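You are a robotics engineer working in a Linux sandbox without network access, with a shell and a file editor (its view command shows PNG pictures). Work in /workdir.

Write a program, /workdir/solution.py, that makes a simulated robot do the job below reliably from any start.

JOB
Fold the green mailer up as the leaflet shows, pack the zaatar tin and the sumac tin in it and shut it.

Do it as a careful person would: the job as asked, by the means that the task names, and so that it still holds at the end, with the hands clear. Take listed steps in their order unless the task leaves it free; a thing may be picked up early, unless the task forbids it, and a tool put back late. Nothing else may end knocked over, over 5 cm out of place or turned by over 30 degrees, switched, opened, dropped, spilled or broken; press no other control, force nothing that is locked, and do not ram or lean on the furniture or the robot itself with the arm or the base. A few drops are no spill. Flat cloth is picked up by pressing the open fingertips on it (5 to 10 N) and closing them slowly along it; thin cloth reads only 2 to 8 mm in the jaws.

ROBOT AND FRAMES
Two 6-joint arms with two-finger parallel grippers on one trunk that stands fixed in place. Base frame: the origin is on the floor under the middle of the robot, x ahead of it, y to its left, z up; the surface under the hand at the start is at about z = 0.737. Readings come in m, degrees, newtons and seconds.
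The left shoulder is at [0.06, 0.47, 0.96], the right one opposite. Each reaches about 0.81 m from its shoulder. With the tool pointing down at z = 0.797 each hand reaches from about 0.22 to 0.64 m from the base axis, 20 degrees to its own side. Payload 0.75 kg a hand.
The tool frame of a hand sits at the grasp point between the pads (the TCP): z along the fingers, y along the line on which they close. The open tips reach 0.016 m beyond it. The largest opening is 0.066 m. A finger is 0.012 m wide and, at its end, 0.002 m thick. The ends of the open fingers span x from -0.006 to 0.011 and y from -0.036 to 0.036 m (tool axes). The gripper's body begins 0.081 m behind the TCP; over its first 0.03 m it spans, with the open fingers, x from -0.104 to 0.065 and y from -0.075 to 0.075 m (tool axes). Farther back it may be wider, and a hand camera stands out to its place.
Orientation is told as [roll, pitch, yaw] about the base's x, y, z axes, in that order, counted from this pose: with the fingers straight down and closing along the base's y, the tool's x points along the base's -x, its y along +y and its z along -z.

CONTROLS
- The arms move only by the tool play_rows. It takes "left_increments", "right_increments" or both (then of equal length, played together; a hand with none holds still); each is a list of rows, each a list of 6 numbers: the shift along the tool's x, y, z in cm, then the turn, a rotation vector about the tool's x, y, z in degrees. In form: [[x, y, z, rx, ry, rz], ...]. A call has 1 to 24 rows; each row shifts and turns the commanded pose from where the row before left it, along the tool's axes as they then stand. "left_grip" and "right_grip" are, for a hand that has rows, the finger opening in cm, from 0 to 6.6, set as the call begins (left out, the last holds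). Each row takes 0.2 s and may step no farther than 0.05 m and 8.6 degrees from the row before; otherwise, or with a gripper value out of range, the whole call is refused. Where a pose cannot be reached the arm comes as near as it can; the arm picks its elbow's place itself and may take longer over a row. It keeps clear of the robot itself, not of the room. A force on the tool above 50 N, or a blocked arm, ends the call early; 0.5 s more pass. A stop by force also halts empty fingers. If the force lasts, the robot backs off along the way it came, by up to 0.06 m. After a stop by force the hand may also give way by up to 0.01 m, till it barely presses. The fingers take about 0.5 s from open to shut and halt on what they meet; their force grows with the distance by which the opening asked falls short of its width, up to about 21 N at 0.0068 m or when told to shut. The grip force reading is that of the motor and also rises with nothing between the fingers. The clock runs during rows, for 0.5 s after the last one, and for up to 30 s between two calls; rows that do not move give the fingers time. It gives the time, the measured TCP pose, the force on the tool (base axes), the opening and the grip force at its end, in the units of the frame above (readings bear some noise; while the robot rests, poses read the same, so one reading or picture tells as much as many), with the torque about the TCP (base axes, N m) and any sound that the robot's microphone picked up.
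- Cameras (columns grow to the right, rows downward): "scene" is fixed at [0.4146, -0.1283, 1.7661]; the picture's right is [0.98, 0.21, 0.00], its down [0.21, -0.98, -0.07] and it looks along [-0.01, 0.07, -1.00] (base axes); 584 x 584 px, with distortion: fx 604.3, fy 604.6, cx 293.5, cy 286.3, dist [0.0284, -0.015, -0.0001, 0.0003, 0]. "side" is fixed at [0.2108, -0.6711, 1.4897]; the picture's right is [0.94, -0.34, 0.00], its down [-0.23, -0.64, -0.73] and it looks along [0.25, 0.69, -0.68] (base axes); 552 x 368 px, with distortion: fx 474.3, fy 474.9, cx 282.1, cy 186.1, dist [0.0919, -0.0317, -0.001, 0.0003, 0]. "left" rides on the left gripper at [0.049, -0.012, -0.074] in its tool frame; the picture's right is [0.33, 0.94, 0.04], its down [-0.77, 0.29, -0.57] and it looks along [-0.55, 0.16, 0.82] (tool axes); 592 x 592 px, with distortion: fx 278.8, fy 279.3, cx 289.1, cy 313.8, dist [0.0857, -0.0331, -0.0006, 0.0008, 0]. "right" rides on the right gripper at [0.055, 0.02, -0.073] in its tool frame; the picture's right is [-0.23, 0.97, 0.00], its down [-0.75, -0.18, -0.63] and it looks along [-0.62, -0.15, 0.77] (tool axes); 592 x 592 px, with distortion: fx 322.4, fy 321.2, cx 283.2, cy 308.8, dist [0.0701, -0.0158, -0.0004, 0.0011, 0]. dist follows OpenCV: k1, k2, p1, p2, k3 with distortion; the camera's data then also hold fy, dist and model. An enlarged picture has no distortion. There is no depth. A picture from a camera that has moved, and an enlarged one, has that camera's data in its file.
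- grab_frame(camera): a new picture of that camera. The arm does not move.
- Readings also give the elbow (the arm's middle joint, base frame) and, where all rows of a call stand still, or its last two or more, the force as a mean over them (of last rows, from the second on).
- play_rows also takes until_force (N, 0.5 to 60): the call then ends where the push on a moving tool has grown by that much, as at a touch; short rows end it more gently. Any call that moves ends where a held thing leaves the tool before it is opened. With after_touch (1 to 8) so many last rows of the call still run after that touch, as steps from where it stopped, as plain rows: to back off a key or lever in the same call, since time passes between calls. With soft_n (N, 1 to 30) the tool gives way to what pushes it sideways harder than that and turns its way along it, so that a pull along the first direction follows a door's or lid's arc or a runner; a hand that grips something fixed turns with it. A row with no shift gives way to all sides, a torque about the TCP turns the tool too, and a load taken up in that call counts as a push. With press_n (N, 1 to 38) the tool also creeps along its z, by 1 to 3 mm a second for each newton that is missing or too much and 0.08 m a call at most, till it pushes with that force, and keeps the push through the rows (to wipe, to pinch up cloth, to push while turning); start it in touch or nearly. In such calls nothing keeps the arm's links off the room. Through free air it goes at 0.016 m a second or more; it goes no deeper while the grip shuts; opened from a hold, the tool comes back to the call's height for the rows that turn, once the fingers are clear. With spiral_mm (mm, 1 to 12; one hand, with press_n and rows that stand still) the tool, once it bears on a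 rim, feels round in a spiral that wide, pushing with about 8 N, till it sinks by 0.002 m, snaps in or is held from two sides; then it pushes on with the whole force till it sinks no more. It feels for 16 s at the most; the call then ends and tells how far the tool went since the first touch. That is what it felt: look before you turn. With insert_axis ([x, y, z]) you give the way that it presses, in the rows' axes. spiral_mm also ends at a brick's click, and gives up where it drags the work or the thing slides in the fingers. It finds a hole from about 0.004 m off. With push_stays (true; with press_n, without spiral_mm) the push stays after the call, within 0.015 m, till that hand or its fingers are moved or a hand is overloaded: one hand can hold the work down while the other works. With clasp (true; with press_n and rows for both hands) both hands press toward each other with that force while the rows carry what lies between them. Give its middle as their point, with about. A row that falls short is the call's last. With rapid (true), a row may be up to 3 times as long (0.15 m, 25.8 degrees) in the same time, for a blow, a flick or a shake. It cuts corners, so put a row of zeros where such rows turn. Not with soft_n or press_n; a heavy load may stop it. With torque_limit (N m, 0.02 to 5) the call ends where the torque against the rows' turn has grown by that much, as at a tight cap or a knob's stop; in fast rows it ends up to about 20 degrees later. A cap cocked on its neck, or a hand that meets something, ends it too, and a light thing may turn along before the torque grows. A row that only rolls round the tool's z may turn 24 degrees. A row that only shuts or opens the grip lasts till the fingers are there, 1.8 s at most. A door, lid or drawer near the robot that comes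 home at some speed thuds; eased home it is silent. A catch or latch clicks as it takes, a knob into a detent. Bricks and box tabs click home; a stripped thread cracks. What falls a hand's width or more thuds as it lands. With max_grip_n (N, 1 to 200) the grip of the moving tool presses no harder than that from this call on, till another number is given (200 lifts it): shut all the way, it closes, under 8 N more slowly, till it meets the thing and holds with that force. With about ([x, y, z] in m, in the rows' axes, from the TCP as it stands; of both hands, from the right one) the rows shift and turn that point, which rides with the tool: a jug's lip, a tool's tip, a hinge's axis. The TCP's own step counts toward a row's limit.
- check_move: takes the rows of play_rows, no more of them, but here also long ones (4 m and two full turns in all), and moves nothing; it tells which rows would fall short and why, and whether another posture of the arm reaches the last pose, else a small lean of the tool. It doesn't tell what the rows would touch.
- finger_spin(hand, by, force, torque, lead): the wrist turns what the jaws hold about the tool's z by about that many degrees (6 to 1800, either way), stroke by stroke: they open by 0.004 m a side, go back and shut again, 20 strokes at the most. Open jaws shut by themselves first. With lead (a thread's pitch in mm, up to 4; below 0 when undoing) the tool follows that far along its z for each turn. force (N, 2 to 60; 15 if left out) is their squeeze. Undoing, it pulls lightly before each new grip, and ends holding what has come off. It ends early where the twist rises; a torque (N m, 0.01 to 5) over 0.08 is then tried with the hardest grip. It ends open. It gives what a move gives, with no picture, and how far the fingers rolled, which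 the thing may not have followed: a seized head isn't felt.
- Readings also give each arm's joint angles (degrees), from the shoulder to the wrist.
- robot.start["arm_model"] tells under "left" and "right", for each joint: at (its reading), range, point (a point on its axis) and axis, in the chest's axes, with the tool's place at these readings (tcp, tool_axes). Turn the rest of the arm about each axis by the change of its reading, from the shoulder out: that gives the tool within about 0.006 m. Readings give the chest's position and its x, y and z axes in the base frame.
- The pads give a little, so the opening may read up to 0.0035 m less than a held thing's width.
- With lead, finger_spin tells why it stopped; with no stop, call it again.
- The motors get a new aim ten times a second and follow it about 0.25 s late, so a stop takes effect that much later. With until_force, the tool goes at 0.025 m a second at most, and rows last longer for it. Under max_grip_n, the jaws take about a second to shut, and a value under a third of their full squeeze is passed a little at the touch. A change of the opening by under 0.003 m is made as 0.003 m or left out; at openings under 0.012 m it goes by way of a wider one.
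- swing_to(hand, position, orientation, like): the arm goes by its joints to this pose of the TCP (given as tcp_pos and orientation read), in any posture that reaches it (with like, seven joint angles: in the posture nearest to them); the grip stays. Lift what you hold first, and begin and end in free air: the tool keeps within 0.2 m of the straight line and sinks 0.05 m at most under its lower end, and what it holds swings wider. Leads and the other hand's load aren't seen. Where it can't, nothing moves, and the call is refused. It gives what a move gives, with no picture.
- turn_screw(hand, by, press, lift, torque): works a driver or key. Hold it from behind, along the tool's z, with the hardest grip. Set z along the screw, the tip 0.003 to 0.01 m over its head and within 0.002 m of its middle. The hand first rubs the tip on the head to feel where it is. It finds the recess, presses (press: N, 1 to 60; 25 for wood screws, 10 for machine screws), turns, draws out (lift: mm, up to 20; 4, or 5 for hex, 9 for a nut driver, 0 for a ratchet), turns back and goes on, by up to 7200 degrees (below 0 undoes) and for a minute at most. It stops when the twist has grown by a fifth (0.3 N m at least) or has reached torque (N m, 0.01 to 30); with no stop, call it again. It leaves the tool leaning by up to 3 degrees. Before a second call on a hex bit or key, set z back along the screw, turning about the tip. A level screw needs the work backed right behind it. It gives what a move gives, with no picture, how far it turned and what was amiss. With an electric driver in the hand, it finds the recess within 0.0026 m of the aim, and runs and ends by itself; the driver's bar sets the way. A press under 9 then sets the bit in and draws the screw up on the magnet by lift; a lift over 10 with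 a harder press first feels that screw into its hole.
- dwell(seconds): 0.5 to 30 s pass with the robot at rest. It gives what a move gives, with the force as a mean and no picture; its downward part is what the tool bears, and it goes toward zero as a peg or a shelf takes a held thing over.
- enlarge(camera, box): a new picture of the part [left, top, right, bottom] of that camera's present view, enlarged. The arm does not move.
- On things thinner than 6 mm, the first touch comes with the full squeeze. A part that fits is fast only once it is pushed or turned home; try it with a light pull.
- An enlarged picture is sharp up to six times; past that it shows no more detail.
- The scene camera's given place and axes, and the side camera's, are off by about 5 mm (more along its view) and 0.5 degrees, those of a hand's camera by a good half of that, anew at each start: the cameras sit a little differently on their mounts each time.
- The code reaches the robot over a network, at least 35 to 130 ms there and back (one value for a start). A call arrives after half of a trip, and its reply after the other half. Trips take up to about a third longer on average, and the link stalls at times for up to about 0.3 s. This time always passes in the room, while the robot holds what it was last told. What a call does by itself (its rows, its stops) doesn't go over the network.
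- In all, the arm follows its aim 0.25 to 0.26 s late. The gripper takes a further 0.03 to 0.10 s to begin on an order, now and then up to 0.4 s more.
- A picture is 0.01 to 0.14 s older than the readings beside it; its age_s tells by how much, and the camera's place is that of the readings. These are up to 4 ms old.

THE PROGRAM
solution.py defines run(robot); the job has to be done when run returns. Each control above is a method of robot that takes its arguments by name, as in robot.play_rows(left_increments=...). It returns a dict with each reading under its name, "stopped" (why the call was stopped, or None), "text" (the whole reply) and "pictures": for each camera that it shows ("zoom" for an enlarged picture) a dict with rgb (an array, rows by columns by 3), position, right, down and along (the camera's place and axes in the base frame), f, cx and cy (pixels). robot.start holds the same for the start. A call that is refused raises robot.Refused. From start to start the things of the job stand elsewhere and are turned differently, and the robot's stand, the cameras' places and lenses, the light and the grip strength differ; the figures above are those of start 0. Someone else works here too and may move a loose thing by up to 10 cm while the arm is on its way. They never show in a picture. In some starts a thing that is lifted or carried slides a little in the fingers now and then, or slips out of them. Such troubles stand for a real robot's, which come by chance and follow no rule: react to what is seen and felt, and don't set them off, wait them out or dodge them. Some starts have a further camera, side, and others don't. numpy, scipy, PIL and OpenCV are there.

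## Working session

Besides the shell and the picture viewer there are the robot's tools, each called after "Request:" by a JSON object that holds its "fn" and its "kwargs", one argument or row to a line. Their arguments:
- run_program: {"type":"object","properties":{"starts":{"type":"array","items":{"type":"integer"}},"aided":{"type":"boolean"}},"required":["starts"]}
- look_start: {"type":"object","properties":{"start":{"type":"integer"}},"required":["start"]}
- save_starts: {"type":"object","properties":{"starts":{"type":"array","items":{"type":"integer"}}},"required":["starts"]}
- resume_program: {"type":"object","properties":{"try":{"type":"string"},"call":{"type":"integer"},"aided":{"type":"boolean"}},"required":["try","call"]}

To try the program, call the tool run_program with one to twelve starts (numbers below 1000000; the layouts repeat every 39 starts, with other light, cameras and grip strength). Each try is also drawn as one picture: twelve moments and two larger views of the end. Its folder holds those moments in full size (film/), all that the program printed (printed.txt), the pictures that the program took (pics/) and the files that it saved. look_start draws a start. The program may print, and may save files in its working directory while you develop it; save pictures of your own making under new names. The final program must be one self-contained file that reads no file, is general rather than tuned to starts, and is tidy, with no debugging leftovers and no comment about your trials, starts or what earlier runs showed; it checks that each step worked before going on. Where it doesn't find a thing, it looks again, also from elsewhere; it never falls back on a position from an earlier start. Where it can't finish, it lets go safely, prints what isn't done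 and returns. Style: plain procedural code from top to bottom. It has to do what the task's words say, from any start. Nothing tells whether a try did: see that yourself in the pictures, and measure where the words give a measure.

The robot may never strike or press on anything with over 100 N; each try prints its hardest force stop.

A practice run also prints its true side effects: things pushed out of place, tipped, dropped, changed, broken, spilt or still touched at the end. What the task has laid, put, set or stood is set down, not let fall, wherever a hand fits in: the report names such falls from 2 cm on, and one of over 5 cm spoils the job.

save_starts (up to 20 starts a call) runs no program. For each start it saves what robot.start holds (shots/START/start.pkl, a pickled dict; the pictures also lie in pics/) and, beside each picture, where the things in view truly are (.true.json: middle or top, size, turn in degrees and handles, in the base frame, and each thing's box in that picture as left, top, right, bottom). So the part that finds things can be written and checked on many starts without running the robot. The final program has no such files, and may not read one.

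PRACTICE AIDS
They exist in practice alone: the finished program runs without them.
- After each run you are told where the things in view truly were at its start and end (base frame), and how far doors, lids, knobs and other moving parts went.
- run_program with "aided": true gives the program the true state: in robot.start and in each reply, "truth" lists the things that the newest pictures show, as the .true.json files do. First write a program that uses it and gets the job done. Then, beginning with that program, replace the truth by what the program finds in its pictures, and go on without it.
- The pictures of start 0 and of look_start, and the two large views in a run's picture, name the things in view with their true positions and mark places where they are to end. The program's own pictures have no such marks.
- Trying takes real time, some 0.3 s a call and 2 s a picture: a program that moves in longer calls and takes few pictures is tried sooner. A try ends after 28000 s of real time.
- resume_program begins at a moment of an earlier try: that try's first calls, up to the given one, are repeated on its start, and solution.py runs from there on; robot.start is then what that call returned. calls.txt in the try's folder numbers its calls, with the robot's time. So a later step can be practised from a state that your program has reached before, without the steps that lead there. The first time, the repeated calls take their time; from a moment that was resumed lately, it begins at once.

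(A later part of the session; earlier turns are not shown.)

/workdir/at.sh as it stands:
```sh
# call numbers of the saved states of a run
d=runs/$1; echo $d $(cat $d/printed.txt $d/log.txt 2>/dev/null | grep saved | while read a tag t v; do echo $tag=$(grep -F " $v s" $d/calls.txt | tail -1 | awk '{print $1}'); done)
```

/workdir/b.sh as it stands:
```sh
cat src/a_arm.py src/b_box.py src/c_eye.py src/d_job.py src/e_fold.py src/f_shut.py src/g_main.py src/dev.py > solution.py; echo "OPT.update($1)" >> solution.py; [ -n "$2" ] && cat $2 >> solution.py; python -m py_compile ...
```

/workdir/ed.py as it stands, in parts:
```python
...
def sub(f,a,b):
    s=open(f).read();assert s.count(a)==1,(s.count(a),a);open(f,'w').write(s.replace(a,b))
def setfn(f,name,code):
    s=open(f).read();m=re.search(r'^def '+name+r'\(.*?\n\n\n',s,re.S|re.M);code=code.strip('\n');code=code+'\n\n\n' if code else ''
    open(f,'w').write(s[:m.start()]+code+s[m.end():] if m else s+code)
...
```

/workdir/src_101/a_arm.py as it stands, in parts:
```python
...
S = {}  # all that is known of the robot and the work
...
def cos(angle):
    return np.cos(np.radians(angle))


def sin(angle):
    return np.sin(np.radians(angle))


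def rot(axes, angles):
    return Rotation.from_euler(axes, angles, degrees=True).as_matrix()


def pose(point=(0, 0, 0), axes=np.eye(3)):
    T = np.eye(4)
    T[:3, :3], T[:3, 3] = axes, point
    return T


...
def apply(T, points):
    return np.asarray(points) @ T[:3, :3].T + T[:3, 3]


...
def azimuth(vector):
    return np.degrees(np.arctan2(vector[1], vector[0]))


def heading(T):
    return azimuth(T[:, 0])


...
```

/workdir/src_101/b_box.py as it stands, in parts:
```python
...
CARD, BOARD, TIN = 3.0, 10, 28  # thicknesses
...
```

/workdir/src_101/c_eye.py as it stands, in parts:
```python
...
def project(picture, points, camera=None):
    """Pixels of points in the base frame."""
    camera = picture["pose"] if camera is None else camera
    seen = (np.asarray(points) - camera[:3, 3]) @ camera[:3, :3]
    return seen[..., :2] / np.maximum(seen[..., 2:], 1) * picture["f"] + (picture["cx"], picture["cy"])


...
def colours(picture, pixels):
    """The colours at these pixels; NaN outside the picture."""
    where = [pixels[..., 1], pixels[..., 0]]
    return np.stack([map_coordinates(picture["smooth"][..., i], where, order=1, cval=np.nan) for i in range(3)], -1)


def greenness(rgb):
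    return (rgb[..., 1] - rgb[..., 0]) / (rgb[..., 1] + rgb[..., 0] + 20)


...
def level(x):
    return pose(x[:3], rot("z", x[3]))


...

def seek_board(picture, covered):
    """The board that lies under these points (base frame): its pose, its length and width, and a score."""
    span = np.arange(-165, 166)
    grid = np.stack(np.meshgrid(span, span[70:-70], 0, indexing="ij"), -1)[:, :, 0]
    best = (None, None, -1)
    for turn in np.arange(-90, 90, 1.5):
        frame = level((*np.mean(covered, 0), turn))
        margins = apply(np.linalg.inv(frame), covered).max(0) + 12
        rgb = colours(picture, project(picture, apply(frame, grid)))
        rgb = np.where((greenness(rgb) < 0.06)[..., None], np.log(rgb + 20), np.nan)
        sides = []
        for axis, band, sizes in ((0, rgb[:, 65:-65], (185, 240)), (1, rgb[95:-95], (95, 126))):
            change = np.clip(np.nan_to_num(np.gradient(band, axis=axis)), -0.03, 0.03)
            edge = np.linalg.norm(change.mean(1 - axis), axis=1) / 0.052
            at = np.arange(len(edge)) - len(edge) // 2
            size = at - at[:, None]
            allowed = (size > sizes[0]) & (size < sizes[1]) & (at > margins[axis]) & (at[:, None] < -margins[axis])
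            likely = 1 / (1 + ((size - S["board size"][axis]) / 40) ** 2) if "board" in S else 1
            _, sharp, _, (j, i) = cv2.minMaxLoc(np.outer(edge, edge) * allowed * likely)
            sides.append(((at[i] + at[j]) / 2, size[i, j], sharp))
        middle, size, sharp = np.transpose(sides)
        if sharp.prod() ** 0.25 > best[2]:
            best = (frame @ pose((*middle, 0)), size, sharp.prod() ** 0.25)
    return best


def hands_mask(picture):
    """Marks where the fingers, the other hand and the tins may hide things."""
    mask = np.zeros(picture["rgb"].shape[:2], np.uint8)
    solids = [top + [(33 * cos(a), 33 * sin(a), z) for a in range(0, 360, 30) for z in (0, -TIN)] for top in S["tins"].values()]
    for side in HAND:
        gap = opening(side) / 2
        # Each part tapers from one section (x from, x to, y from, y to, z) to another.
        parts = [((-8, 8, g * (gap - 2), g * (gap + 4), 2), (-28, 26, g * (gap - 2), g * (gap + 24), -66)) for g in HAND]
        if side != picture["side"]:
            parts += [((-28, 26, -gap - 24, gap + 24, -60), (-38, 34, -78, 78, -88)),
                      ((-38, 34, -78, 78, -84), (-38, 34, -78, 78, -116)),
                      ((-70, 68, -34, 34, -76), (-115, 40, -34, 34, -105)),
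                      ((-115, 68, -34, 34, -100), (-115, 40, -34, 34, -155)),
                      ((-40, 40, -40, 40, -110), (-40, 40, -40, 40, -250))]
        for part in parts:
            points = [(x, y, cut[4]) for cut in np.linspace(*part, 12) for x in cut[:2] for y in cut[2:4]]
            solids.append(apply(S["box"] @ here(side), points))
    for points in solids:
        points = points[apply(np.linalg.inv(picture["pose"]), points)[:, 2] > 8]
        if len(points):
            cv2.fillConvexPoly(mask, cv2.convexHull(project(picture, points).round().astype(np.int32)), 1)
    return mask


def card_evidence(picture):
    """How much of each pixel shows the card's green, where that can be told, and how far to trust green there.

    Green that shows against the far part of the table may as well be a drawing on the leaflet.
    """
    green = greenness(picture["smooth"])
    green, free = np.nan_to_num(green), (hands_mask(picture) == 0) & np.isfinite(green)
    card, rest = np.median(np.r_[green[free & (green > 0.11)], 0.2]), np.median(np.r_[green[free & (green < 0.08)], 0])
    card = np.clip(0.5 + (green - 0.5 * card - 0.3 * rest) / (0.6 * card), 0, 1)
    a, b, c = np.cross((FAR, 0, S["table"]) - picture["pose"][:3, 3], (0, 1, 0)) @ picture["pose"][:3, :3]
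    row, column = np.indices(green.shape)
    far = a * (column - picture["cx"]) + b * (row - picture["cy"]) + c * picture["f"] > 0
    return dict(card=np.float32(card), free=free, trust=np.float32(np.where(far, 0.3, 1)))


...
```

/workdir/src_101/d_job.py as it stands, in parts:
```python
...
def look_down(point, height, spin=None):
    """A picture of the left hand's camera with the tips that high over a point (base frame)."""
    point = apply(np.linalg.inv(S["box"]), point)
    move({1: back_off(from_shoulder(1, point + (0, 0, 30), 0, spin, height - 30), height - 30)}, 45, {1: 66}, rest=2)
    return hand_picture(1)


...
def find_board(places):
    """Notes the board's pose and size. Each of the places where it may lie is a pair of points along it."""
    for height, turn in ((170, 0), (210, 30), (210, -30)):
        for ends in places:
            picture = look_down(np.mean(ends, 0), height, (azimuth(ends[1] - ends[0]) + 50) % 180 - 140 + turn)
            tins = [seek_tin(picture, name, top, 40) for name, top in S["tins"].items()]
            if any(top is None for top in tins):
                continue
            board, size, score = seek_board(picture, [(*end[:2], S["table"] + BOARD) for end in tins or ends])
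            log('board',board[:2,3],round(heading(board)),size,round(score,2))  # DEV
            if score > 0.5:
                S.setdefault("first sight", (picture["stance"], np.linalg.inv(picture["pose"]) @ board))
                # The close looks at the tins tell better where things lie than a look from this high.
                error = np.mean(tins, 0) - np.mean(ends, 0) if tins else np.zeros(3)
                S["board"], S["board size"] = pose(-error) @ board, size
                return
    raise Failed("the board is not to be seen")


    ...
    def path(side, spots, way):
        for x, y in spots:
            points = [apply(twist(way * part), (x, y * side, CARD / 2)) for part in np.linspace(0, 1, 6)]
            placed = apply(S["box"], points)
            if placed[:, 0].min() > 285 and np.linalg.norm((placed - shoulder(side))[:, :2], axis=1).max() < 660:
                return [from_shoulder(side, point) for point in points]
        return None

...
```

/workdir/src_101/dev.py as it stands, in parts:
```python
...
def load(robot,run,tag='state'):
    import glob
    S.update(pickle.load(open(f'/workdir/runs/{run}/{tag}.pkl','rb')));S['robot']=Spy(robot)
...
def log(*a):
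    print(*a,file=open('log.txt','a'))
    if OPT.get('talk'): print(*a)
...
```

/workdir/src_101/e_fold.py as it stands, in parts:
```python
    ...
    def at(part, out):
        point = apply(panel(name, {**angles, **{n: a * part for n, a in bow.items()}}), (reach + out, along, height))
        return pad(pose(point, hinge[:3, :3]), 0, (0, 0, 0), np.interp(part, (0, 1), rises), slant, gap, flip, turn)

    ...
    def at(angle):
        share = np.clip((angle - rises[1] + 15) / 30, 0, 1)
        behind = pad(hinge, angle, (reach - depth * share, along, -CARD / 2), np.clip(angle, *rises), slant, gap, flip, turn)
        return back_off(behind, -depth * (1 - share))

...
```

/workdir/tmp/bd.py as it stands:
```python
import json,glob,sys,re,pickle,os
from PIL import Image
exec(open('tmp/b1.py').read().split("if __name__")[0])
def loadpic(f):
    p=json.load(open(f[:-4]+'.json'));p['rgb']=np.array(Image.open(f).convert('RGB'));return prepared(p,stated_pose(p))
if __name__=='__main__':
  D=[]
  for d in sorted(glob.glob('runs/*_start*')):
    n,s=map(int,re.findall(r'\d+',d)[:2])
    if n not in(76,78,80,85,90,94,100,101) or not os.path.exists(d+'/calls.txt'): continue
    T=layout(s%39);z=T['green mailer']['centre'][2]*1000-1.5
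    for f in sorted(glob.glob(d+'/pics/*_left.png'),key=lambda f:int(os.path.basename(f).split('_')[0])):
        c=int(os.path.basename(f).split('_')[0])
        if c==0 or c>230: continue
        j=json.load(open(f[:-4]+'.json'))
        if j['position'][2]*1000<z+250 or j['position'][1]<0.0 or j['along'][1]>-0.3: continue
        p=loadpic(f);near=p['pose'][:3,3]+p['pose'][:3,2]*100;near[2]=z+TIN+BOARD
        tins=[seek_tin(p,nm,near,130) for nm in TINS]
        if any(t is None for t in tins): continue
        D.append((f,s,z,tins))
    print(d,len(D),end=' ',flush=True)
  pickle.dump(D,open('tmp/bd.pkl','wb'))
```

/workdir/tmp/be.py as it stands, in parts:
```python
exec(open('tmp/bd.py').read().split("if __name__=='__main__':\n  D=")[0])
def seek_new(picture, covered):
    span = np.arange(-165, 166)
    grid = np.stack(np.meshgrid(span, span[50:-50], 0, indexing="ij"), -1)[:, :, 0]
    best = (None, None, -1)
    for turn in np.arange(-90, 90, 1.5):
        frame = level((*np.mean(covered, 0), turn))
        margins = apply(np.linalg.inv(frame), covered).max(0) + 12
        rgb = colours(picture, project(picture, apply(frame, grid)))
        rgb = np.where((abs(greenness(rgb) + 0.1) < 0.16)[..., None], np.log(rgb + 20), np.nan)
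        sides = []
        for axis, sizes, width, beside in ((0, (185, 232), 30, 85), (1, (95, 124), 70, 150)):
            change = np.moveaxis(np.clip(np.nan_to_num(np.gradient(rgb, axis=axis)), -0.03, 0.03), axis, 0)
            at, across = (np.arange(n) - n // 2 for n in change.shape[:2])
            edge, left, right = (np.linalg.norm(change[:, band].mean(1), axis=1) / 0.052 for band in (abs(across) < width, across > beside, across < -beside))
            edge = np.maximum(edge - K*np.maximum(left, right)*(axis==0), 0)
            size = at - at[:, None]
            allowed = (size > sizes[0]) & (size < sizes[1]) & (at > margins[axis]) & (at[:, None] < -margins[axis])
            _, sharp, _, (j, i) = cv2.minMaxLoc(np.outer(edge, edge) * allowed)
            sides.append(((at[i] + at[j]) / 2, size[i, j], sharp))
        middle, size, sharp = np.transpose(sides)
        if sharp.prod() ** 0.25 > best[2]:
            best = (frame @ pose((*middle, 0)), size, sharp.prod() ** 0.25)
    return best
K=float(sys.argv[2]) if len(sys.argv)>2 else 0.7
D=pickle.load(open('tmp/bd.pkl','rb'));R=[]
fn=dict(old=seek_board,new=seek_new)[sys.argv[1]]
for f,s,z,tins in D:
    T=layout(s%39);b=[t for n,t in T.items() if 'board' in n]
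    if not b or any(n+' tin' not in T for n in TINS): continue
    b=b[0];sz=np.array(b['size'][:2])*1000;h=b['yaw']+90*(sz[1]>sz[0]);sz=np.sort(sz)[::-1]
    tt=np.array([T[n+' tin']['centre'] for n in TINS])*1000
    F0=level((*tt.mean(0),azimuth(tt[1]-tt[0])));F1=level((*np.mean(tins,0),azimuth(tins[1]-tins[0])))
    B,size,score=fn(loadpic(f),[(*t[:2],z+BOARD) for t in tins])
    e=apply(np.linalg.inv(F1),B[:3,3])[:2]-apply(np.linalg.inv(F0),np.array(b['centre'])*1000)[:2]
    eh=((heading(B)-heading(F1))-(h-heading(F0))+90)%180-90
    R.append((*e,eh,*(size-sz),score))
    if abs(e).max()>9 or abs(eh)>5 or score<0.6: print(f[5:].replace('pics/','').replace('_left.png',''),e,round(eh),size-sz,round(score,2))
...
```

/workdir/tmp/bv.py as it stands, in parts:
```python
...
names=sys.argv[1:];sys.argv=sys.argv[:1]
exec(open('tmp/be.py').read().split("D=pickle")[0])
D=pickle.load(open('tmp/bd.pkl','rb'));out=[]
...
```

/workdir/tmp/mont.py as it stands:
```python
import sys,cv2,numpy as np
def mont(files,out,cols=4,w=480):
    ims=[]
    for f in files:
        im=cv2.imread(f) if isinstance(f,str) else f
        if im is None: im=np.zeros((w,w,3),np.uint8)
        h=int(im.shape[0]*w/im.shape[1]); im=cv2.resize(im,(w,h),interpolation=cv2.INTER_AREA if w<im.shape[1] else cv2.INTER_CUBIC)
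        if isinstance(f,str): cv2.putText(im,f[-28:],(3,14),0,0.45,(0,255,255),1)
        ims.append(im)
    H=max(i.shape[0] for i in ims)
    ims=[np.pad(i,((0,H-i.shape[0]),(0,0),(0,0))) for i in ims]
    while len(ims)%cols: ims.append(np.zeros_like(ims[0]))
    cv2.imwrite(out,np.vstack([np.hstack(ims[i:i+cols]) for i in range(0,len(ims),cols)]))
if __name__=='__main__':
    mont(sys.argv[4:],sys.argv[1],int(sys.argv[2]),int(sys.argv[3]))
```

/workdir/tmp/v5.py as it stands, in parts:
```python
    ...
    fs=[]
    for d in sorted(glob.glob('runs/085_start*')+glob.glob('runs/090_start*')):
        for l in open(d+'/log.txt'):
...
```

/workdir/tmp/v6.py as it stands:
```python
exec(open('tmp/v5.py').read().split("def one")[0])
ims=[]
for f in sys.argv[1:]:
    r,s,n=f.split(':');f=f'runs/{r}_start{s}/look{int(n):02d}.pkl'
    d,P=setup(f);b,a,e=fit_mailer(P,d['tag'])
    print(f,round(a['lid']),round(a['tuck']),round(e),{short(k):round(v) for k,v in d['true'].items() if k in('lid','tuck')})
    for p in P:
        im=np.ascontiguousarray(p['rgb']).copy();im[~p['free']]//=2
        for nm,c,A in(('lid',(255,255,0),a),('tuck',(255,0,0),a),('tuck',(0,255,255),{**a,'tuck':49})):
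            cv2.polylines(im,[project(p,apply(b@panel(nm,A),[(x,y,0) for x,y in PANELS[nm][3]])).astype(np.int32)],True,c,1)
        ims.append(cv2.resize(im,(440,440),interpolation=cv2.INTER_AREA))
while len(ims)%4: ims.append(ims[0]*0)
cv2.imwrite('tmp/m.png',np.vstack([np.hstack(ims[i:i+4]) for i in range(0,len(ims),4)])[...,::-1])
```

View /workdir/tmp/m.png

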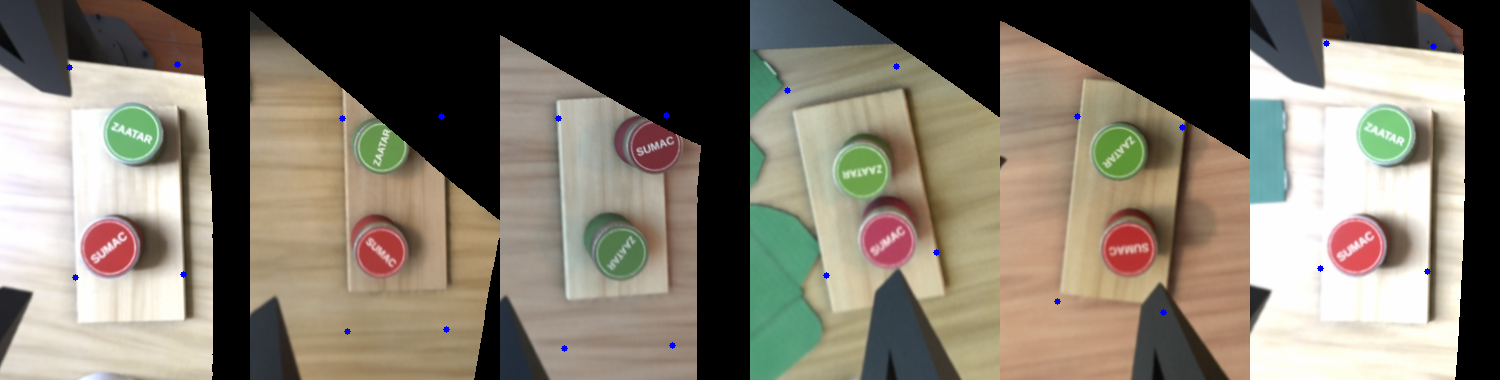

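```bash
cd /workdir && python - <<'EOF'
s=open('tmp/be.py').read()
a=s.index('def seek_new');b=s.index('K=float')
s=s[:a]+'''def seek_new(picture, covered):
    mask=np.zeros(picture['rgb'].shape[:2],np.uint8)
    for c in covered:
        cv2.fillConvexPoly(mask,cv2.convexHull(project(picture,np.array(c)+[(33*cos(a),33*sin(a),z) for a in range(0,360,30) for z in (0,TIN)]).round().astype(np.int32)),1)
    picture['smooth'][mask>0]=np.nan
    xs, ys = np.arange(-165, 166), np.arange(-95, 96)
    grid = np.stack(np.meshgrid(xs, ys, 0, indexing="ij"), -1)[:, :, 0]
    best = (None, None, -1)

    def best_pair(at, gains, sizes, margin):
        size = at - at[:, None]
        allowed = (size > sizes[0]) & (size < sizes[1]) & (at > margin) & (at[:, None] < -margin)
        return np.unravel_index(np.where(allowed, gains, -np.inf).argmax(), size.shape)

    for turn in np.arange(-90, 90, 1.5):
        frame = level((*np.mean(covered, 0), turn))
        margins = apply(np.linalg.inv(frame), covered).max(0) + 12
        if margins[1] > 55:
            continue
        rgb = colours(picture, project(picture, apply(frame, grid)))
        rgb = np.where((greenness(rgb) < 0.06)[..., None], np.log(rgb + 20), np.nan)
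        edges = []
        for change, stretch in zip(np.gradient(rgb, axis=(0, 1)), ((21, 1), (1, 21))):
            sharp = np.linalg.norm(cv2.blur(np.clip(np.nan_to_num(change), -0.03, 0.03), stretch), axis=2) / 0.052
            edges.append(np.where(np.isnan(change[..., 0]), 0, sharp - K))
        sides = edges[1][95:-95].sum(0)
        right, left = best_pair(ys, sides + sides[:, None], (98, 124), margins[1])
        ends, along = edges[0][:, right:left].sum(1), edges[1][:, [right, left]].sum(1).cumsum()
        gains = ends + along + (ends - along)[:, None]
        near, far = best_pair(xs, gains, (183, 228), margins[0])
        score = gains[near, far] / 400
        if score > best[2]:
            middle = (xs[near] + xs[far]) / 2, (ys[right] + ys[left]) / 2, 0
            best = (frame @ pose(middle), np.array([far - near, left - right]), score)
    return best
'''+s[b:]
open('tmp/be.py','w').write(s)
EOF
(time python tmp/be.py new 0.35 > tmp/o1.txt) 2>&1 | grep real & python tmp/be.py new 0.25 > tmp/o2.txt; wait; grep -v 078_start17 tmp/o1.txt; echo; grep -v 078_start17 tmp/o2.txt
```

```text
real	3m35.565s
076_start2/043 [-5.9 -3.5] 0 [ 1. -1.] 0.48
076_start24/036 [2.5 5.9] 1 [ -1. -17.] 0.48
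076_start24/058 [2. 6.] 1 [  0. -17.] 0.45
078_start2/044 [-4.9 -3.9] 0 [1. 0.] 0.47
080_start2/043 [-4.7 -2.8] 0 [ 1. -2.] 0.43
085_start2/044 [13.3 -1.7] 1 [-36.  -3.] 0.46
085_start31/022 [-4.1  2.6] 0 [  0. -13.] 0.44
085_start31/096 [-3.2  1.9] 0 [  1. -11.] 0.46
090_start20/042 [ 2.3 -1.2] 6 [-6.  3.] 0.77
090_start20/056 [ 2.8 -3.4] 6 [-2. -1.] 0.91
094_start20/113 [-2.2 -8.8] 10 [13. -1.] 0.93
094_start20/159 [  3.4 -12. ] 15 [14.  0.] 0.9
094_start20/212 [ 11.5 -13. ] 20 [13.  4.] 0.87
094_start26/150 [-4.4 -2.7] 0 [ 0. -4.] 0.59
094_start29/114 [-12.8  19.7] -20 [-4. -1.] 0.89
094_start34/022 [-0.3 -0.5] 0 [-2. -3.] 0.59
094_start34/106 [-1.3 -0.5] -1 [-2. -3.] 0.59
100_start19/108 [-14.7 -13.9] -11 [ 3. -2.] 0.75
100_start22/108 [ 8.6 -6.8] -9 [2. 6.] 0.78
158 [ 0.5 -0.7 -0.2 -2.  -2.   0.8] [4.5 5.9 6.2 7.  7.3 0.9] [43.3 57.  78.1]

076_start2/043 [-4.9 -3.4] 0 [ 1. -1.] 0.57
076_start24/058 [2. 6.] 1 [  0. -17.] 0.57
078_start2/044 [-4.9 -3.9] 0 [1. 0.] 0.57
080_start2/043 [-4.7 -3.8] 0 [1. 0.] 0.56
085_start2/044 [-5.6 -3.8] -1 [1. 0.] 0.55
085_start31/022 [-4.1  2.6] 0 [  0. -13.] 0.53
085_start31/096 [-2.8  2.1] 0 [  2. -11.] 0.55
090_start20/042 [ 2.3 -1.2] 6 [-6.  3.] 0.9
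090_start20/056 [ 2.8 -3.4] 6 [-2. -1.] 1.06
094_start20/113 [-2.2 -8.8] 10 [13. -1.] 1.09
094_start20/159 [  3.4 -12. ] 15 [14.  0.] 1.07
094_start20/212 [ 11. -13.] 20 [14.  4.] 1.02
094_start29/114 [-12.8  19.7] -20 [-4. -1.] 1.04
100_start19/108 [-14.7 -13.9] -11 [ 3. -2.] 0.91
100_start22/108 [ 8.6 -6.8] -9 [2. 6.] 0.92
158 [ 0.4 -0.9 -0.2 -2.  -1.   0.9] [4.4 6.  6.2 7.  8.  1.1] [52.9 67.9 92.2]
```

```bash
cd /workdir && cat > tmp/bf.py <<'EOF'
import sys
sys.argv=['','new','0.27']
exec(open('tmp/be.py').read().split("D=pickle")[0])
for d in sorted(glob.glob('runs/09[04]_start*'))+sorted(glob.glob('runs/085_start*')):
    if not os.path.exists(d+'/s17.pkl'): continue
    L=open(d+'/log.txt').read().split('saved s17')[1];m=re.findall(r'board \[ *(\S+) +(\S+) *\] (\S+) \[ *(\S+) +(\S+)\]',L)
    if not m: continue
    x,y,h,l,w=map(float,m[-1]);st=pickle.load(open(d+'/s17.pkl','rb'));z=st['table']
    f=sorted(glob.glob(d+'/pics/*_left.png'),key=lambda f:int(os.path.basename(f).split('_')[0]))[-1]
    o=[]
    for dy in (0,35,70,110,-110):
        p=loadpic(f);TIN=0
        c=apply(level((x,y,z+BOARD,h)),[(-30,dy,0),(30,dy,0)])
        B,size,score=seek_new(p,c);o.append(f"{(B[:2,3]-(x,y)).round().astype(int).tolist()}{heading(B)-h:+.0f} {score:.2f}".replace(', ',','))
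    print(d[5:],*o,sep=' | ',flush=True)
EOF
time python tmp/bf.py
```

```text
090_start16 | [-5,-1]+2 1.13 | [-2,3]+2 0.88 | [16,34]+2 0.28 | [46,90]+2 0.37 | [-46,-101]+2 0.40
090_start6 | [-19,7]+2 1.08 | [-19,11]+2 1.04 | [-22,59]+1 0.33 | [-21,112]+2 0.47 | [38,-93]+4 0.38
094_start1 | [24,-3]-6 0.42 | [24,-2]-6 0.44 | [-21,18]-92 0.26 | [-22,58]-92 0.19 | [28,-108]-6 0.28
094_start10 | [-3,16]+1 1.12 | [-2,17]+1 1.12 | [15,52]+0 0.37 | [44,111]+1 0.40 | [-54,-75]+3 0.40
094_start12 | [10,8]+4 1.04 | [10,12]+4 0.94 | [14,55]+2 0.32 | [8,106]+4 0.36 | [23,-90]+4 0.39
094_start18 | [20,-6]-4 0.80 | [8,33]-6 0.30 | [7,36]-6 0.31 | [-21,90]-1 0.18 | [74,-113]-4 0.39
094_start20 | [-3,-7]+3 0.56 | [-11,30]+3 0.68 | [-10,32]+3 0.62 | [-14,68]+3 0.33 | [19,-73]+3 0.39
094_start29 | [-1,4]+2 1.10 | [-1,11]+2 1.06 | [-8,55]+0 0.40 | [-21,105]+2 0.46 | [-6,-106]+2 0.43
094_start34 | [-8,11]+1 1.11 | [-8,13]+1 1.08 | [-6,59]-0 0.36 | [-20,117]+1 0.38 | [18,-107]+3 0.43
094_start35 | [-29,-14]+5 1.01 | [23,-3]-85 0.41 | [22,42]-85 0.39 | [-15,95]+4 0.34 | [13,-172]-85 0.52
094_start37 | [0,2]-1 1.05 | [1,10]-1 0.91 | [6,43]-3 0.38 | [2,106]-0 0.35 | [-2,-107]-1 0.42
085_start15 | [5,3]+4 1.02 | [3,8]+4 0.80 | [-10,41]+2 0.33 | [-38,93]+4 0.37 | [54,-155]-108 0.45
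085_start2 | [-5,-4]+2 1.08 | [-4,2]+2 0.86 | [1,45]-0 0.29 | [-17,96]+2 0.39 | [1,-115]+3 0.44
085_start28 | [10,-22]-2 0.85 | [3,17]-3 0.29 | [-21,80]+0 0.22 | [-21,80]+0 0.22 | [17,-72]-6 0.26
085_start31 | [7,13]-3 0.91 | [7,14]-3 0.88 | [17,52]-4 0.36 | [28,114]-2 0.28 | [12,-102]-3 0.43
085_start4 | [8,-15]+5 1.03 | [10,-1]+5 0.46 | [0,86]+5 0.36 | [-1,88]+7 0.41 | [-15,-116]+5 0.32
085_start9 | [2,-25]-2 1.06 | [22,20]-4 0.31 | [34,70]-1 0.41 | [34,70]-1 0.41 | [-24,-85]-4 0.37
real	2m26.662s
user	2m25.461s
sys	0m0.182s
```

```bash
cd /workdir && python tmp/mont.py tmp/m.png 3 450 $(for d in 094_start1 094_start20 085_start31; do ls -v runs/$d/pics/*_left.png | tail -1; done)
```

```text
(no output)
```

View /workdir/tmp/m.png

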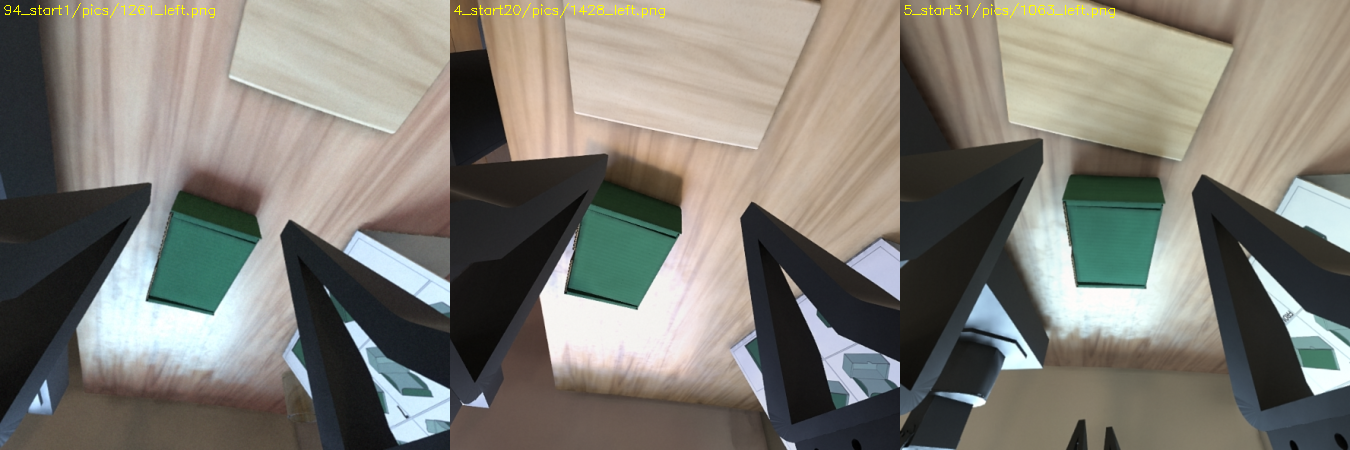

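```bash
cd /workdir && cat ed.py && cat > tmp/e.py <<'EOF'
from ed import *
setfn(C,'''def best_pair(at, gains, sizes, margin):
    """The indices of the two edges with the most gain that lie a fitting size apart, each beyond margin from 0."""
    size = at - at[:, None]
    allowed = (size > sizes[0]) & (size < sizes[1]) & (at > margin) & (at[:, None] < -margin)
    return np.unravel_index(np.where(allowed, gains, -np.inf).argmax(), size.shape)


def seek_board(picture, covered):
    """The board that lies under these points (base frame): its pose, its length and width, and how clear its outline is."""
    xs, ys = np.arange(-165, 166), np.arange(-110, 111)
    grid = np.stack(np.meshgrid(xs, ys, 0, indexing="ij"), -1)[:, :, 0]
    best = (None, None, -1)
    for turn in np.arange(-90, 90, 1.5):
        frame = level((*np.mean(covered, 0), turn))
        margins = apply(np.linalg.inv(frame), covered).max(0) + 12
        if margins[1] > 55:
            continue
        rgb = colours(picture, project(picture, apply(frame, grid)))
        rgb = np.where((greenness(rgb) < 0.06)[..., None], np.log(rgb + 20), np.nan)
        edges = []
        for change, stretch in zip(np.gradient(rgb, axis=(0, 1)), ((21, 1), (1, 21))):
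            sharp = np.linalg.norm(cv2.blur(np.clip(np.nan_to_num(change), -0.03, 0.03), stretch), axis=2) / 0.052
            edges.append(np.where(np.isnan(change[..., 0]), 0, sharp - 0.27))
        sides = edges[1][95:-95].sum(0)
        right, left = best_pair(ys, sides + sides[:, None], (98, 124), margins[1])
        ends, along = edges[0][:, right:left].sum(1), edges[1][:, [right, left]].sum(1).cumsum()
        gains = ends + along + (ends - along)[:, None]
        near, far = best_pair(xs, gains, (183, 228), margins[0])
        if gains[near, far] / 400 > best[2]:
            middle = (xs[near] + xs[far]) / 2, (ys[right] + ys[left]) / 2, 0
            best = (frame @ pose(middle), np.array([far - near, left - right]), gains[near, far] / 400)
    return best
'''.split('\n\n\n')[1])
sub(C,'def seek_board(','''def best_pair(at, gains, sizes, margin):
    """The indices of the two edges with the most gain that lie a fitting size apart, each beyond margin from 0."""
    size = at - at[:, None]
    allowed = (size > sizes[0]) & (size < sizes[1]) & (at > margin) & (at[:, None] < -margin)
    return np.unravel_index(np.where(allowed, gains, -np.inf).argmax(), size.shape)


def seek_board(''')
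sub(C,'''def hands_mask(picture):
    """Marks where the fingers, the other hand and the tins may hide things."""''','''def hands_mask(picture, tins):
    """Marks where the fingers, the other hand and the tins with these tops may hide things."""''')
sub(C,'for z in (0, -TIN)] for top in S["tins"].values()]','for z in (0, -TIN)] for top in tins]')
sub(C,'(hands_mask(picture) == 0)','(hands_mask(picture, S["tins"].values()) == 0)')
sub(D,'''    for height, turn in ((170, 0), (210, 30), (210, -30)):
        for ends in places:
            picture = look_down(np.mean(ends, 0), height, (azimuth(ends[1] - ends[0]) + 50) % 180 - 140 + turn)
''','''    for height, turn in ((180, 0), (210, 30), (210, -30)):
        for ends in places:
            spin = (azimuth(ends[1] - ends[0]) + 50) % 180 - 140 + turn
            picture = look_down(np.mean(ends, 0) - rot("z", spin)[:, 0] * 20, height, spin)
''')
sub(D,'''            board, size, score = seek_board(''','''            picture["smooth"][hands_mask(picture, tins) > 0] = np.nan
            board, size, score = seek_board(''')
sub(D,'''            if score > 0.5:
                S.setdefault("first''','''            if score > (0.45 if tins else 0.56):
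                S.setdefault("first''')
EOF
PYTHONPATH=. python tmp/e.py && grep -n "hands_mask" src/*.py tmp/v6.py && sh b.sh "stop=3" && echo ok; sh at.sh 094_start1; sh at.sh 094_start20
```

```text
import re
def sub(f,a,b):
    s=open(f).read();assert s.count(a)==1,(s.count(a),a);open(f,'w').write(s.replace(a,b))
def setfn(f,name,code):
    s=open(f).read();m=re.search(r'^def '+name+r'\(.*?\n\n\n',s,re.S|re.M);code=code.strip('\n');code=code+'\n\n\n' if code else ''
    open(f,'w').write(s[:m.start()]+code+s[m.end():] if m else s+code)
A,B,C,D='src/a_arm.py','src/b_box.py','src/c_eye.py','src/d_job.py'
E='src/e_fold.py'
F='src/f_shut.py'
G='src/g_main.py'
runs/094_start1 s1=122 s2=187 s3=238 s4=293 s5=374 s6=406 s7=469 s8=516 s9=625 s10=680 s11=747 s12=767 s13=802 s14=838 s15=919 s16=948 s17=955
runs/094_start20 s1=475 s2=540 s3=612 s4=667 s5=748 s6=779 s7=843 s8=889 s9=998 s10=1056 s11=1120 s12=1140 s13=1176 s14=1212 s15=1293 s16=1324 s17=1333Traceback (most recent call last):
  File "/workdir/tmp/e.py", line 2, in <module>
    setfn(C,'''def best_pair(at, gains, sizes, margin):
    ~~~~~^^^^^^^^^^^^^^^^^^^^^^^^^^^^^^^^^^^^^^^^^^^^^^
        """The indices of the two edges with the most gain that lie a fitting size apart, each beyond margin from 0."""
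        ^^^^^^^^^^^^^^^^^^^^^^^^^^^^^^^^^^^^^^^^^^^^^^^^^^^^^^^^^^^^^^^^^^^^^^^^^^^^^^^^^^^^^^^^^^^^^^^^^^^^^^^^^^^^^^^
    ...<29 lines>...
        return best
        ^^^^^^^^^^^
    '''.split('\n\n\n')[1])
    ^^^^^^^^^^^^^^^^^^^^^^^
TypeError: setfn() missing 1 required positional argument: 'code'
```

```bash
cd /workdir && sed -i "2s/setfn(C,/setfn(C,'seek_board',/" tmp/e.py && PYTHONPATH=. python tmp/e.py && grep -n "hands_mask" src/*.py tmp/v6.py && sh b.sh "stop=3" && echo ok; python tmp/dryall.py -35 -110 2>&1 | tail -5
```

```text
src/c_eye.py:271:def hands_mask(picture, tins):
src/c_eye.py:301:    green, free = np.nan_to_num(green), (hands_mask(picture, S["tins"].values()) == 0) & np.isfinite(green)
src/d_job.py:65:            picture["smooth"][hands_mask(picture, tins) > 0] = np.nan
ok
-110 lock_side_wall hold_ears L [('q4', (-121.0), (-112.0))]
-110 lock_side_wall lock_side_wall L [('q4', (-121.0), (-107.0))]
-110 lock_side_wall iron_top L [('q4', (-123.0), (-111.0))]
-110 fold_lid bend_tuck R [('q4', (123.0), (141.0))]
-110 push_box_aside push_box_aside L [('lean', (11.0), [-60.0, 79.0, 11.0, -14.0, 68.0, -147.0])]
```

```bash
cd /workdir && cat src/a_arm.py
```

```text
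"""Folds the green mailer, packs the two tins in it and shuts it.

Lengths are in mm, angles in degrees, forces in N. A hand is named by its side: +1 left, -1 right.
A hand's pose has the tool's axes and lies between the fingertips. Poses of the work are given in
the mailer's frame: origin in the middle of its bottom, x toward the lid, y to the left, z up.
"""
import re
from contextlib import suppress
from itertools import product

import cv2
import numpy as np
from scipy.ndimage import map_coordinates
from scipy.optimize import least_squares
from scipy.spatial.transform import Rotation

S = {}  # all that is known of the robot and the work


class Failed(Exception):
    """A step could not be done."""


def check(holds, trouble):
    if not holds:
        raise Failed(trouble)


# ---------------------------------------------------------------- geometry

def cos(angle):
    return np.cos(np.radians(angle))


def sin(angle):
    return np.sin(np.radians(angle))


def rot(axes, angles):
    return Rotation.from_euler(axes, angles, degrees=True).as_matrix()


def pose(point=(0, 0, 0), axes=np.eye(3)):
    T = np.eye(4)
    T[:3, :3], T[:3, 3] = axes, point
    return T


def twist(x):
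    """The pose made of a shift x[:3] and a rotation vector x[3:]."""
    return pose(x[:3], Rotation.from_rotvec(x[3:6], degrees=True).as_matrix())


def difference(A, B):
    """The twist that leads from A to B, in the axes of A."""
    D = np.linalg.inv(A) @ B
    return np.r_[D[:3, 3], Rotation.from_matrix(D[:3, :3]).as_rotvec(degrees=True)]


def apply(T, points):
    return np.asarray(points) @ T[:3, :3].T + T[:3, 3]


def shifted(T, x=0, y=0, z=0):
    return pose((x, y, z)) @ T


def back_off(T, distance):
    return T @ pose((0, 0, -distance))


def mirrored(T, side):
    """A pose laid out for the left side, taken to the given side."""
    M = np.diag([1.0, side, 1, 1])
    return M @ T @ M


def azimuth(vector):
    return np.degrees(np.arctan2(vector[1], vector[0]))


def heading(T):
    return azimuth(T[:, 0])


# ---------------------------------------------------------------- the arms

HAND = {1: "left", -1: "right"}
DOWN = np.diag([-1.0, 1, -1])
TIP = pose((2.5, 0, 16))
UPPER_ARM, FOREARM, WRIST = np.array([59.55, 0, 300]), 300, 199.7
JOINT_LOW = np.array([-174, -103, 3, -174, 8, -174])
JOINT_HIGH = np.array([174, 69.5, 177, 174, 125, 174])
STIFFNESS = np.array([1.5, 5.9, 5.5, 0.3, 1.7, 0.25])  # N m per degree
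HULL = [(x, y * g, z) for x, y, z in ((-35, 75, -86), (30, 75, -86), (66, 32, -76), (-107, 25, -100)) for g in HAND]
FRICTION = np.array([0.14, 0.18, 0.42, 0.1, 0.2, 0.11])  # degrees by which a joint trails


def shoulder(side):
    return np.array([60.0, 470 * side, 960])


def forward(side, q):
    """The hand's pose (base frame) at the joint angles q."""
    waist = rot("z", q[0])
    forearm = waist @ rot("y", q[1] + q[2] - 90)
    R = forearm @ rot("XYX", q[3:]) @ rot("y", 90)
    elbow = shoulder(side) + waist @ rot("y", q[1]) @ UPPER_ARM
    return pose(elbow + forearm[:, 0] * FOREARM + R[:, 2] * WRIST, R) @ TIP


def inverse(side, T):
    """The joint angles for a pose of the hand (base frame)."""
    w = apply(T @ np.linalg.inv(TIP), (0, 0, -WRIST)) - shoulder(side)
    out, far, upper = np.hypot(w[0], w[1]), np.linalg.norm(w), np.linalg.norm(UPPER_ARM)
    rise = np.arctan2(w[2], out) + np.arccos(np.clip((upper**2 + far**2 - FOREARM**2) / (2 * upper * far), -1, 1))
    waist = np.degrees(np.arctan2(w[1], w[0]))
    lift = 90 - np.degrees(rise + np.arctan2(UPPER_ARM[0], UPPER_ARM[2]))
    dip = np.degrees(np.arctan2(upper * np.sin(rise) - w[2], out - upper * np.cos(rise)))
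    wrist = Rotation.from_matrix(rot("ZY", [waist, dip]).T @ T[:3, :3] @ rot("y", -90))
    return np.r_[waist, lift, dip + 90 - lift, wrist.as_euler("XYX", degrees=True)]


def body_room(side, T):
    """How far the gripper's body keeps off the trunk, in truth and as the robot reads it, allowing for a push that lowers it."""
    read = forward(side, inverse(side, T) - S["offsets"][side])
    return (np.r_[apply(T, HULL), apply(read, HULL)][:, ::2] - (188, 852)).max(1).min()


def in_reach(side, T):
    q = inverse(side, T)
    return abs(forward(side, q) - T).max() < 0.1 and min(*(q - JOINT_LOW), *(JOINT_HIGH - q), body_room(side, T)) > 0


def reachable(side, T):
    """The pose itself (base frame), or else the least leaning of it that the arm reaches."""
    def leaning(x):
        return T @ twist(np.r_[0, 0, 0, x])

    def excess(x):
        q = inverse(side, leaning(x))
        stretch = np.linalg.norm(apply(leaning(x) @ np.linalg.inv(TIP), (0, 0, -WRIST)) - shoulder(side)) - 598
        limits = np.r_[q - JOINT_HIGH, JOINT_LOW - q, stretch, -body_room(side, leaning(x))]
        return np.r_[x / 30, np.maximum(limits + 0.5, 0)]

    x = np.zeros(3) if in_reach(side, T) else least_squares(excess, np.zeros(3), diff_step=1e-3).x
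    if np.linalg.norm(x) > 25 or not in_reach(side, leaning(x)):
        raise Failed(f"the {HAND[side]} arm does not reach")
    return leaning(x)


def between(side, A, B, part):
    """A pose on the straight way from A to B (base frame), on which the wrist never winds past its ends."""
    q = (1 - part) * inverse(side, A) + part * inverse(side, B)
    return pose((1 - part) * A[:3, 3] + part * B[:3, 3], forward(side, q)[:3, :3])


def lead(side, q, moving, force):
    """By how much the soft joints must be led to stand at q and push with that force at the tips."""
    waist = rot("z", q[0])
    forearm = waist @ rot("YX", [q[1] + q[2] - 90, q[3]])
    along = (forearm @ rot("y", q[4]))[:, 0]
    elbow = shoulder(side) + waist @ rot("y", q[1]) @ UPPER_ARM
    wrist = elbow + forearm[:, 0] * FOREARM
    axes = np.array([waist[:, 2], waist[:, 1], waist[:, 1], forearm[:, 0], forearm[:, 1], along])
    pivots = np.array([shoulder(side), shoulder(side), elbow, wrist, wrist, wrist])

    def torques(point, push):
        return (np.cross(point - pivots, push) * axes).sum(1) / 1000

    weight = (torques(0.3 * shoulder(side) + 0.7 * elbow, (0, 0, 7.85)) * [0, 1, 0, 0, 0, 0]
              + torques((elbow + wrist) / 2, (0, 0, 7.35)) + torques(wrist + along * 100, (0, 0, 7.35)))
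    sag = weight * [0, 0.15, 0.25, 0, 0, 0] + [0, 0, 0, 0, 0.2, 0]
    drag = moving * (FRICTION + abs(weight) * [0, 0.085, 0, 0, 0, 0])
    return sag + drag + torques(forward(side, q)[:3, 3], force) / STIFFNESS


def read_pose(side):
    reply, name = S["reply"], HAND[side]
    return pose(np.array(reply[name + "_tcp_pos"]) * 1000, rot("xyz", reply[name + "_orientation"]) @ DOWN) @ TIP


def joints(side):
    """The true joint angles: the readings with their calibrated offsets."""
    return inverse(side, read_pose(side)) + S["offsets"][side]


def here(side):
    """Where the hand is, in the mailer's frame."""
    return np.linalg.inv(S["box"]) @ forward(side, joints(side))


def aimed(side):
    """Where the hand was last sent, in the mailer's frame."""
    return np.linalg.inv(S["box"]) @ S["aim"][side]


def opening(side):
    return S["reply"][HAND[side] + "_grip_width"] * 1000


def pin(side):
    """Makes an arm's command known by swinging it there. It is not known well at the start or after a stop."""
    if side in S["adrift"]:
        tcp, name = S["command"][side] @ np.linalg.inv(TIP), HAND[side]
        angles = Rotation.from_matrix(tcp[:3, :3] @ DOWN).as_euler("xyz", degrees=True)
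        with suppress(S["robot"].Refused):
            S["reply"] = S["robot"].swing_to(hand=name, position=(tcp[:3, 3] / 1000).tolist(), orientation=angles.tolist(),
                                             like=S["reply"][name + "_joint angles"])
            S["adrift"].remove(side)


def guess_commands():
    """The robot holds its arms where they have come to stand."""
    for side in HAND:
        q = inverse(side, read_pose(side))
        S["command"][side] = forward(side, q + 0.75 * lead(side, q, 0, (0, 0, 0)))
    S["adrift"] = set(HAND)


def play(commands, grip):
    """Sends lists of commanded poses (base frame) as rows, after checking that none falls short."""
    while any(commands.values()):
        rows = {}
        for side, poses in commands.items():
            chain = np.array([S["command"][side]] + poses[:24]) @ np.linalg.inv(TIP)
            rows[HAND[side] + "_increments"] = [(difference(A, B) * [0.1, 0.1, 0.1, 1, 1, 1]).tolist()
                                                for A, B in zip(chain, chain[1:])]
        verdict = S["robot"].check_move(**rows)["text"]
        if "short" in verdict:
            raise Failed(verdict)
        grips = {HAND[side] + "_grip": float(width) / 10 for side, width in grip.items()}
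        S["reply"] = S["robot"].play_rows(**rows, **grips)
        S["clicks"] += str(S["reply"].get("heard")).count("click")
        stopped = S["reply"]["stopped"]
        if not stopped:
            S["command"].update({side: poses[:24][-1] for side, poses in commands.items()})
            commands = {side: poses[24:] for side, poses in commands.items()}
            continue
        standing = dict(S["command"])
        guess_commands()
        show('STOP', HAND)  # DEV
        if "left the tool" not in stopped:
            for side in HAND:
                S["aim"][side], S["force"][side] = forward(side, joints(side)), np.zeros(3)
            raise Failed(stopped)
        # Card that springs away from between the fingers also ends a call: take it up where it ended.
        done = int(re.search(r"\d+", stopped).group()) - 1
        count = max(map(len, commands.values()))
        commands = {side: commands.get(side, [standing[side]] * count)[done:] for side in HAND}


def move(paths, step=25, grip=None, force=None, rest=1):
    """Moves the hands through poses {side: pose or list}, at most step mm a row.

    force {side: vector or list} is what the tips are to push with at those poses.
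    """
    paths = {side: [reachable(side, S["box"] @ T) for T in np.reshape(path, (-1, 4, 4))] for side, path in paths.items()}
    count = max(map(len, paths.values()))
    pushes = {side: np.broadcast_to((force or {}).get(side, 0.0), (count, 3)) @ S["box"][:3, :3].T for side in paths}
    before = {side: joints(side) for side in paths}
    commands = {side: [] for side in paths}
    aim, push = dict(S["aim"]), dict(S["force"])
    for i in range(count):
        ways = {side: difference(aim[side], paths[side][i]) for side in paths}
        rows = max(max(np.linalg.norm(way[:3]) / step, np.linalg.norm(way[3:]) / min(6, step),
                       np.linalg.norm(pushes[side][i] - push[side]) / 8) for side, way in ways.items())
        rows = max(1, int(np.ceil(rows)))
        for side in paths:
            for part in np.arange(1, rows + 1) / rows:
                q = inverse(side, reachable(side, between(side, aim[side], paths[side][i], part)))
                change, before[side] = q - before[side], q
                S["moving"][side] = np.where(abs(change) > 0.03, np.sign(change), S["moving"][side])
                ahead = lead(side, q, S["moving"][side], push[side] + (pushes[side][i] - push[side]) * part)
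                commands[side].append(forward(side, q + ahead - S["offsets"][side]))
            aim[side], push[side] = paths[side][i], pushes[side][i]
    chain = {side: [S["command"][side]] for side in paths}
    for targets in zip(*commands.values()):
        ways = [difference(chain[side][-1], T) for side, T in zip(paths, targets)]
        rows = 1 + int(max(max(np.linalg.norm(way[:3]) / 48, np.linalg.norm(way[3:]) / 8.4) for way in ways))
        for side, way in zip(paths, ways):
            chain[side] += [chain[side][-1] @ twist(way * (j + 1) / rows) for j in range(rows)]
    play({side: poses[1:] + poses[-1:] * rest for side, poses in chain.items()}, grip or {})
    S["aim"], S["force"] = aim, push


def tool(point, lean=0, toward=0, spin=0):
    """Tips at point, the hand leaning toward that azimuth; at spin 0 the fingers close along y."""
    return pose(point, rot("ZYZ", [toward, lean, spin - toward]) @ DOWN)


def touch_down(poses, newtons):
    """Sets the fingertips {side: pose} down on what lies there. Gives the poses in which they bear.

    The joints give by up to a millimetre for each newton, so the push also finds a surface that lies lower.
    """
    move(poses, force={side: (0, 0, newtons / 2) for side in poses}, rest=0)
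    move({side: [T] * 5 for side, T in poses.items()},
         force={side: [(0, 0, z * newtons) for z in (0.2, -0.1, -0.4, -0.7, -1)] for side in poses})
    for _ in range(5):
        found = {side: pose(here(side)[:3, 3], T[:3, :3]) for side, T in poses.items()}
        move(found, force={side: (0, 0, -newtons) for side in poses}, rest=0)
        if max((found[side] - here(side))[2, 3] for side in poses) < 1.2:
            break
        log('sinks', [(found[side] - here(side))[2, 3].round(1) for side in poses])  # DEV
    return found


def begin(robot):
    S.update(robot=robot, reply=robot.start, box=pose(), table=742, model=card_model())
    S.update(angles={}, locked=[], tins={}, cameras={}, clicks=0)
    for key in ("offsets", "mount", "moving"):
        S[key] = {side: np.zeros(6) for side in HAND}
    S["force"] = {side: np.zeros(3) for side in HAND}
    S["aim"], S["command"] = {side: read_pose(side) for side in HAND}, {}
    guess_commands()


def slide(paths, newtons):
    """Draws what lies under the pressing fingertips along these paths, and makes up for what it trails."""
    force = {}
    for side, path in paths.items():
        way = (path[-1] - path[0])[:3, 3]
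        # An arm that stretches digs in if it meets more friction than it is led for, one that pulls if it meets less.
        stretches = way @ (path[0][:3, 3] - apply(np.linalg.inv(S["box"]), shoulder(side))) > 0
        force[side] = ((0.6 if stretches else 0.3) * way / (np.linalg.norm(way) + 2) - (0, 0, 1)) * newtons

    def on_surface(side, T):
        return shifted(T, z=(here(side) - T)[2, 3])

    for poses in zip(*paths.values()):
        move({side: on_surface(side, T) for side, T in zip(paths, poses)}, 10, force=force, rest=0)
        for side in paths:  # a hand that begins to dig in is eased
            force[side][2] += np.clip(0.4 * (S["reply"][HAND[side] + "_wrist_force"][2] - newtons - 8), 0, 6)
    if len(paths) == 1:
        move({side: on_surface(side, shifted(path[-1], *(path[-1] - here(side))[:2, 3]))}, 5, force=force)


def lift_off(sides, height):
    """Takes the push away, then lifts the hands."""
    move({side: [here(side), shifted(here(side), z=8), shifted(aimed(side), z=height)] for side in sides}, rest=0)


def work(side, path, step=25, grip=None, force=(0, 0, 0), rest=1):
    """Moves one hand through poses laid out for the left side. A hand that holds the work down leans against its push."""
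    paths, forces = {side: mirrored(np.reshape(path, (-1, 4, 4)), side)}, {side: np.array(force) * (1, side, 1)}
    holds = S["force"][-side] @ S["aim"][-side][:3, 2] > 16
    if holds and (forces[side][..., :2].any() or S["force"][-side][:2].any()):
        paths[-side] = [aimed(-side)] * len(paths[side])
        forces[-side] = forces[side] * (-0.6, -0.6, 0) + S["force"][-side] * (0, 0, 1)
    move(paths, step, None if grip is None else {side: grip}, forces, rest)


def hold_down(side, T, newtons=25, grip=40, height=70):
    """One hand comes down on the card at a pose laid out for the left side and stays pressing."""
    work(side, [shifted(T, z=height), shifted(T, z=15)], 35, grip, rest=0)
    touch_down({side: mirrored(T, side)}, newtons)
```

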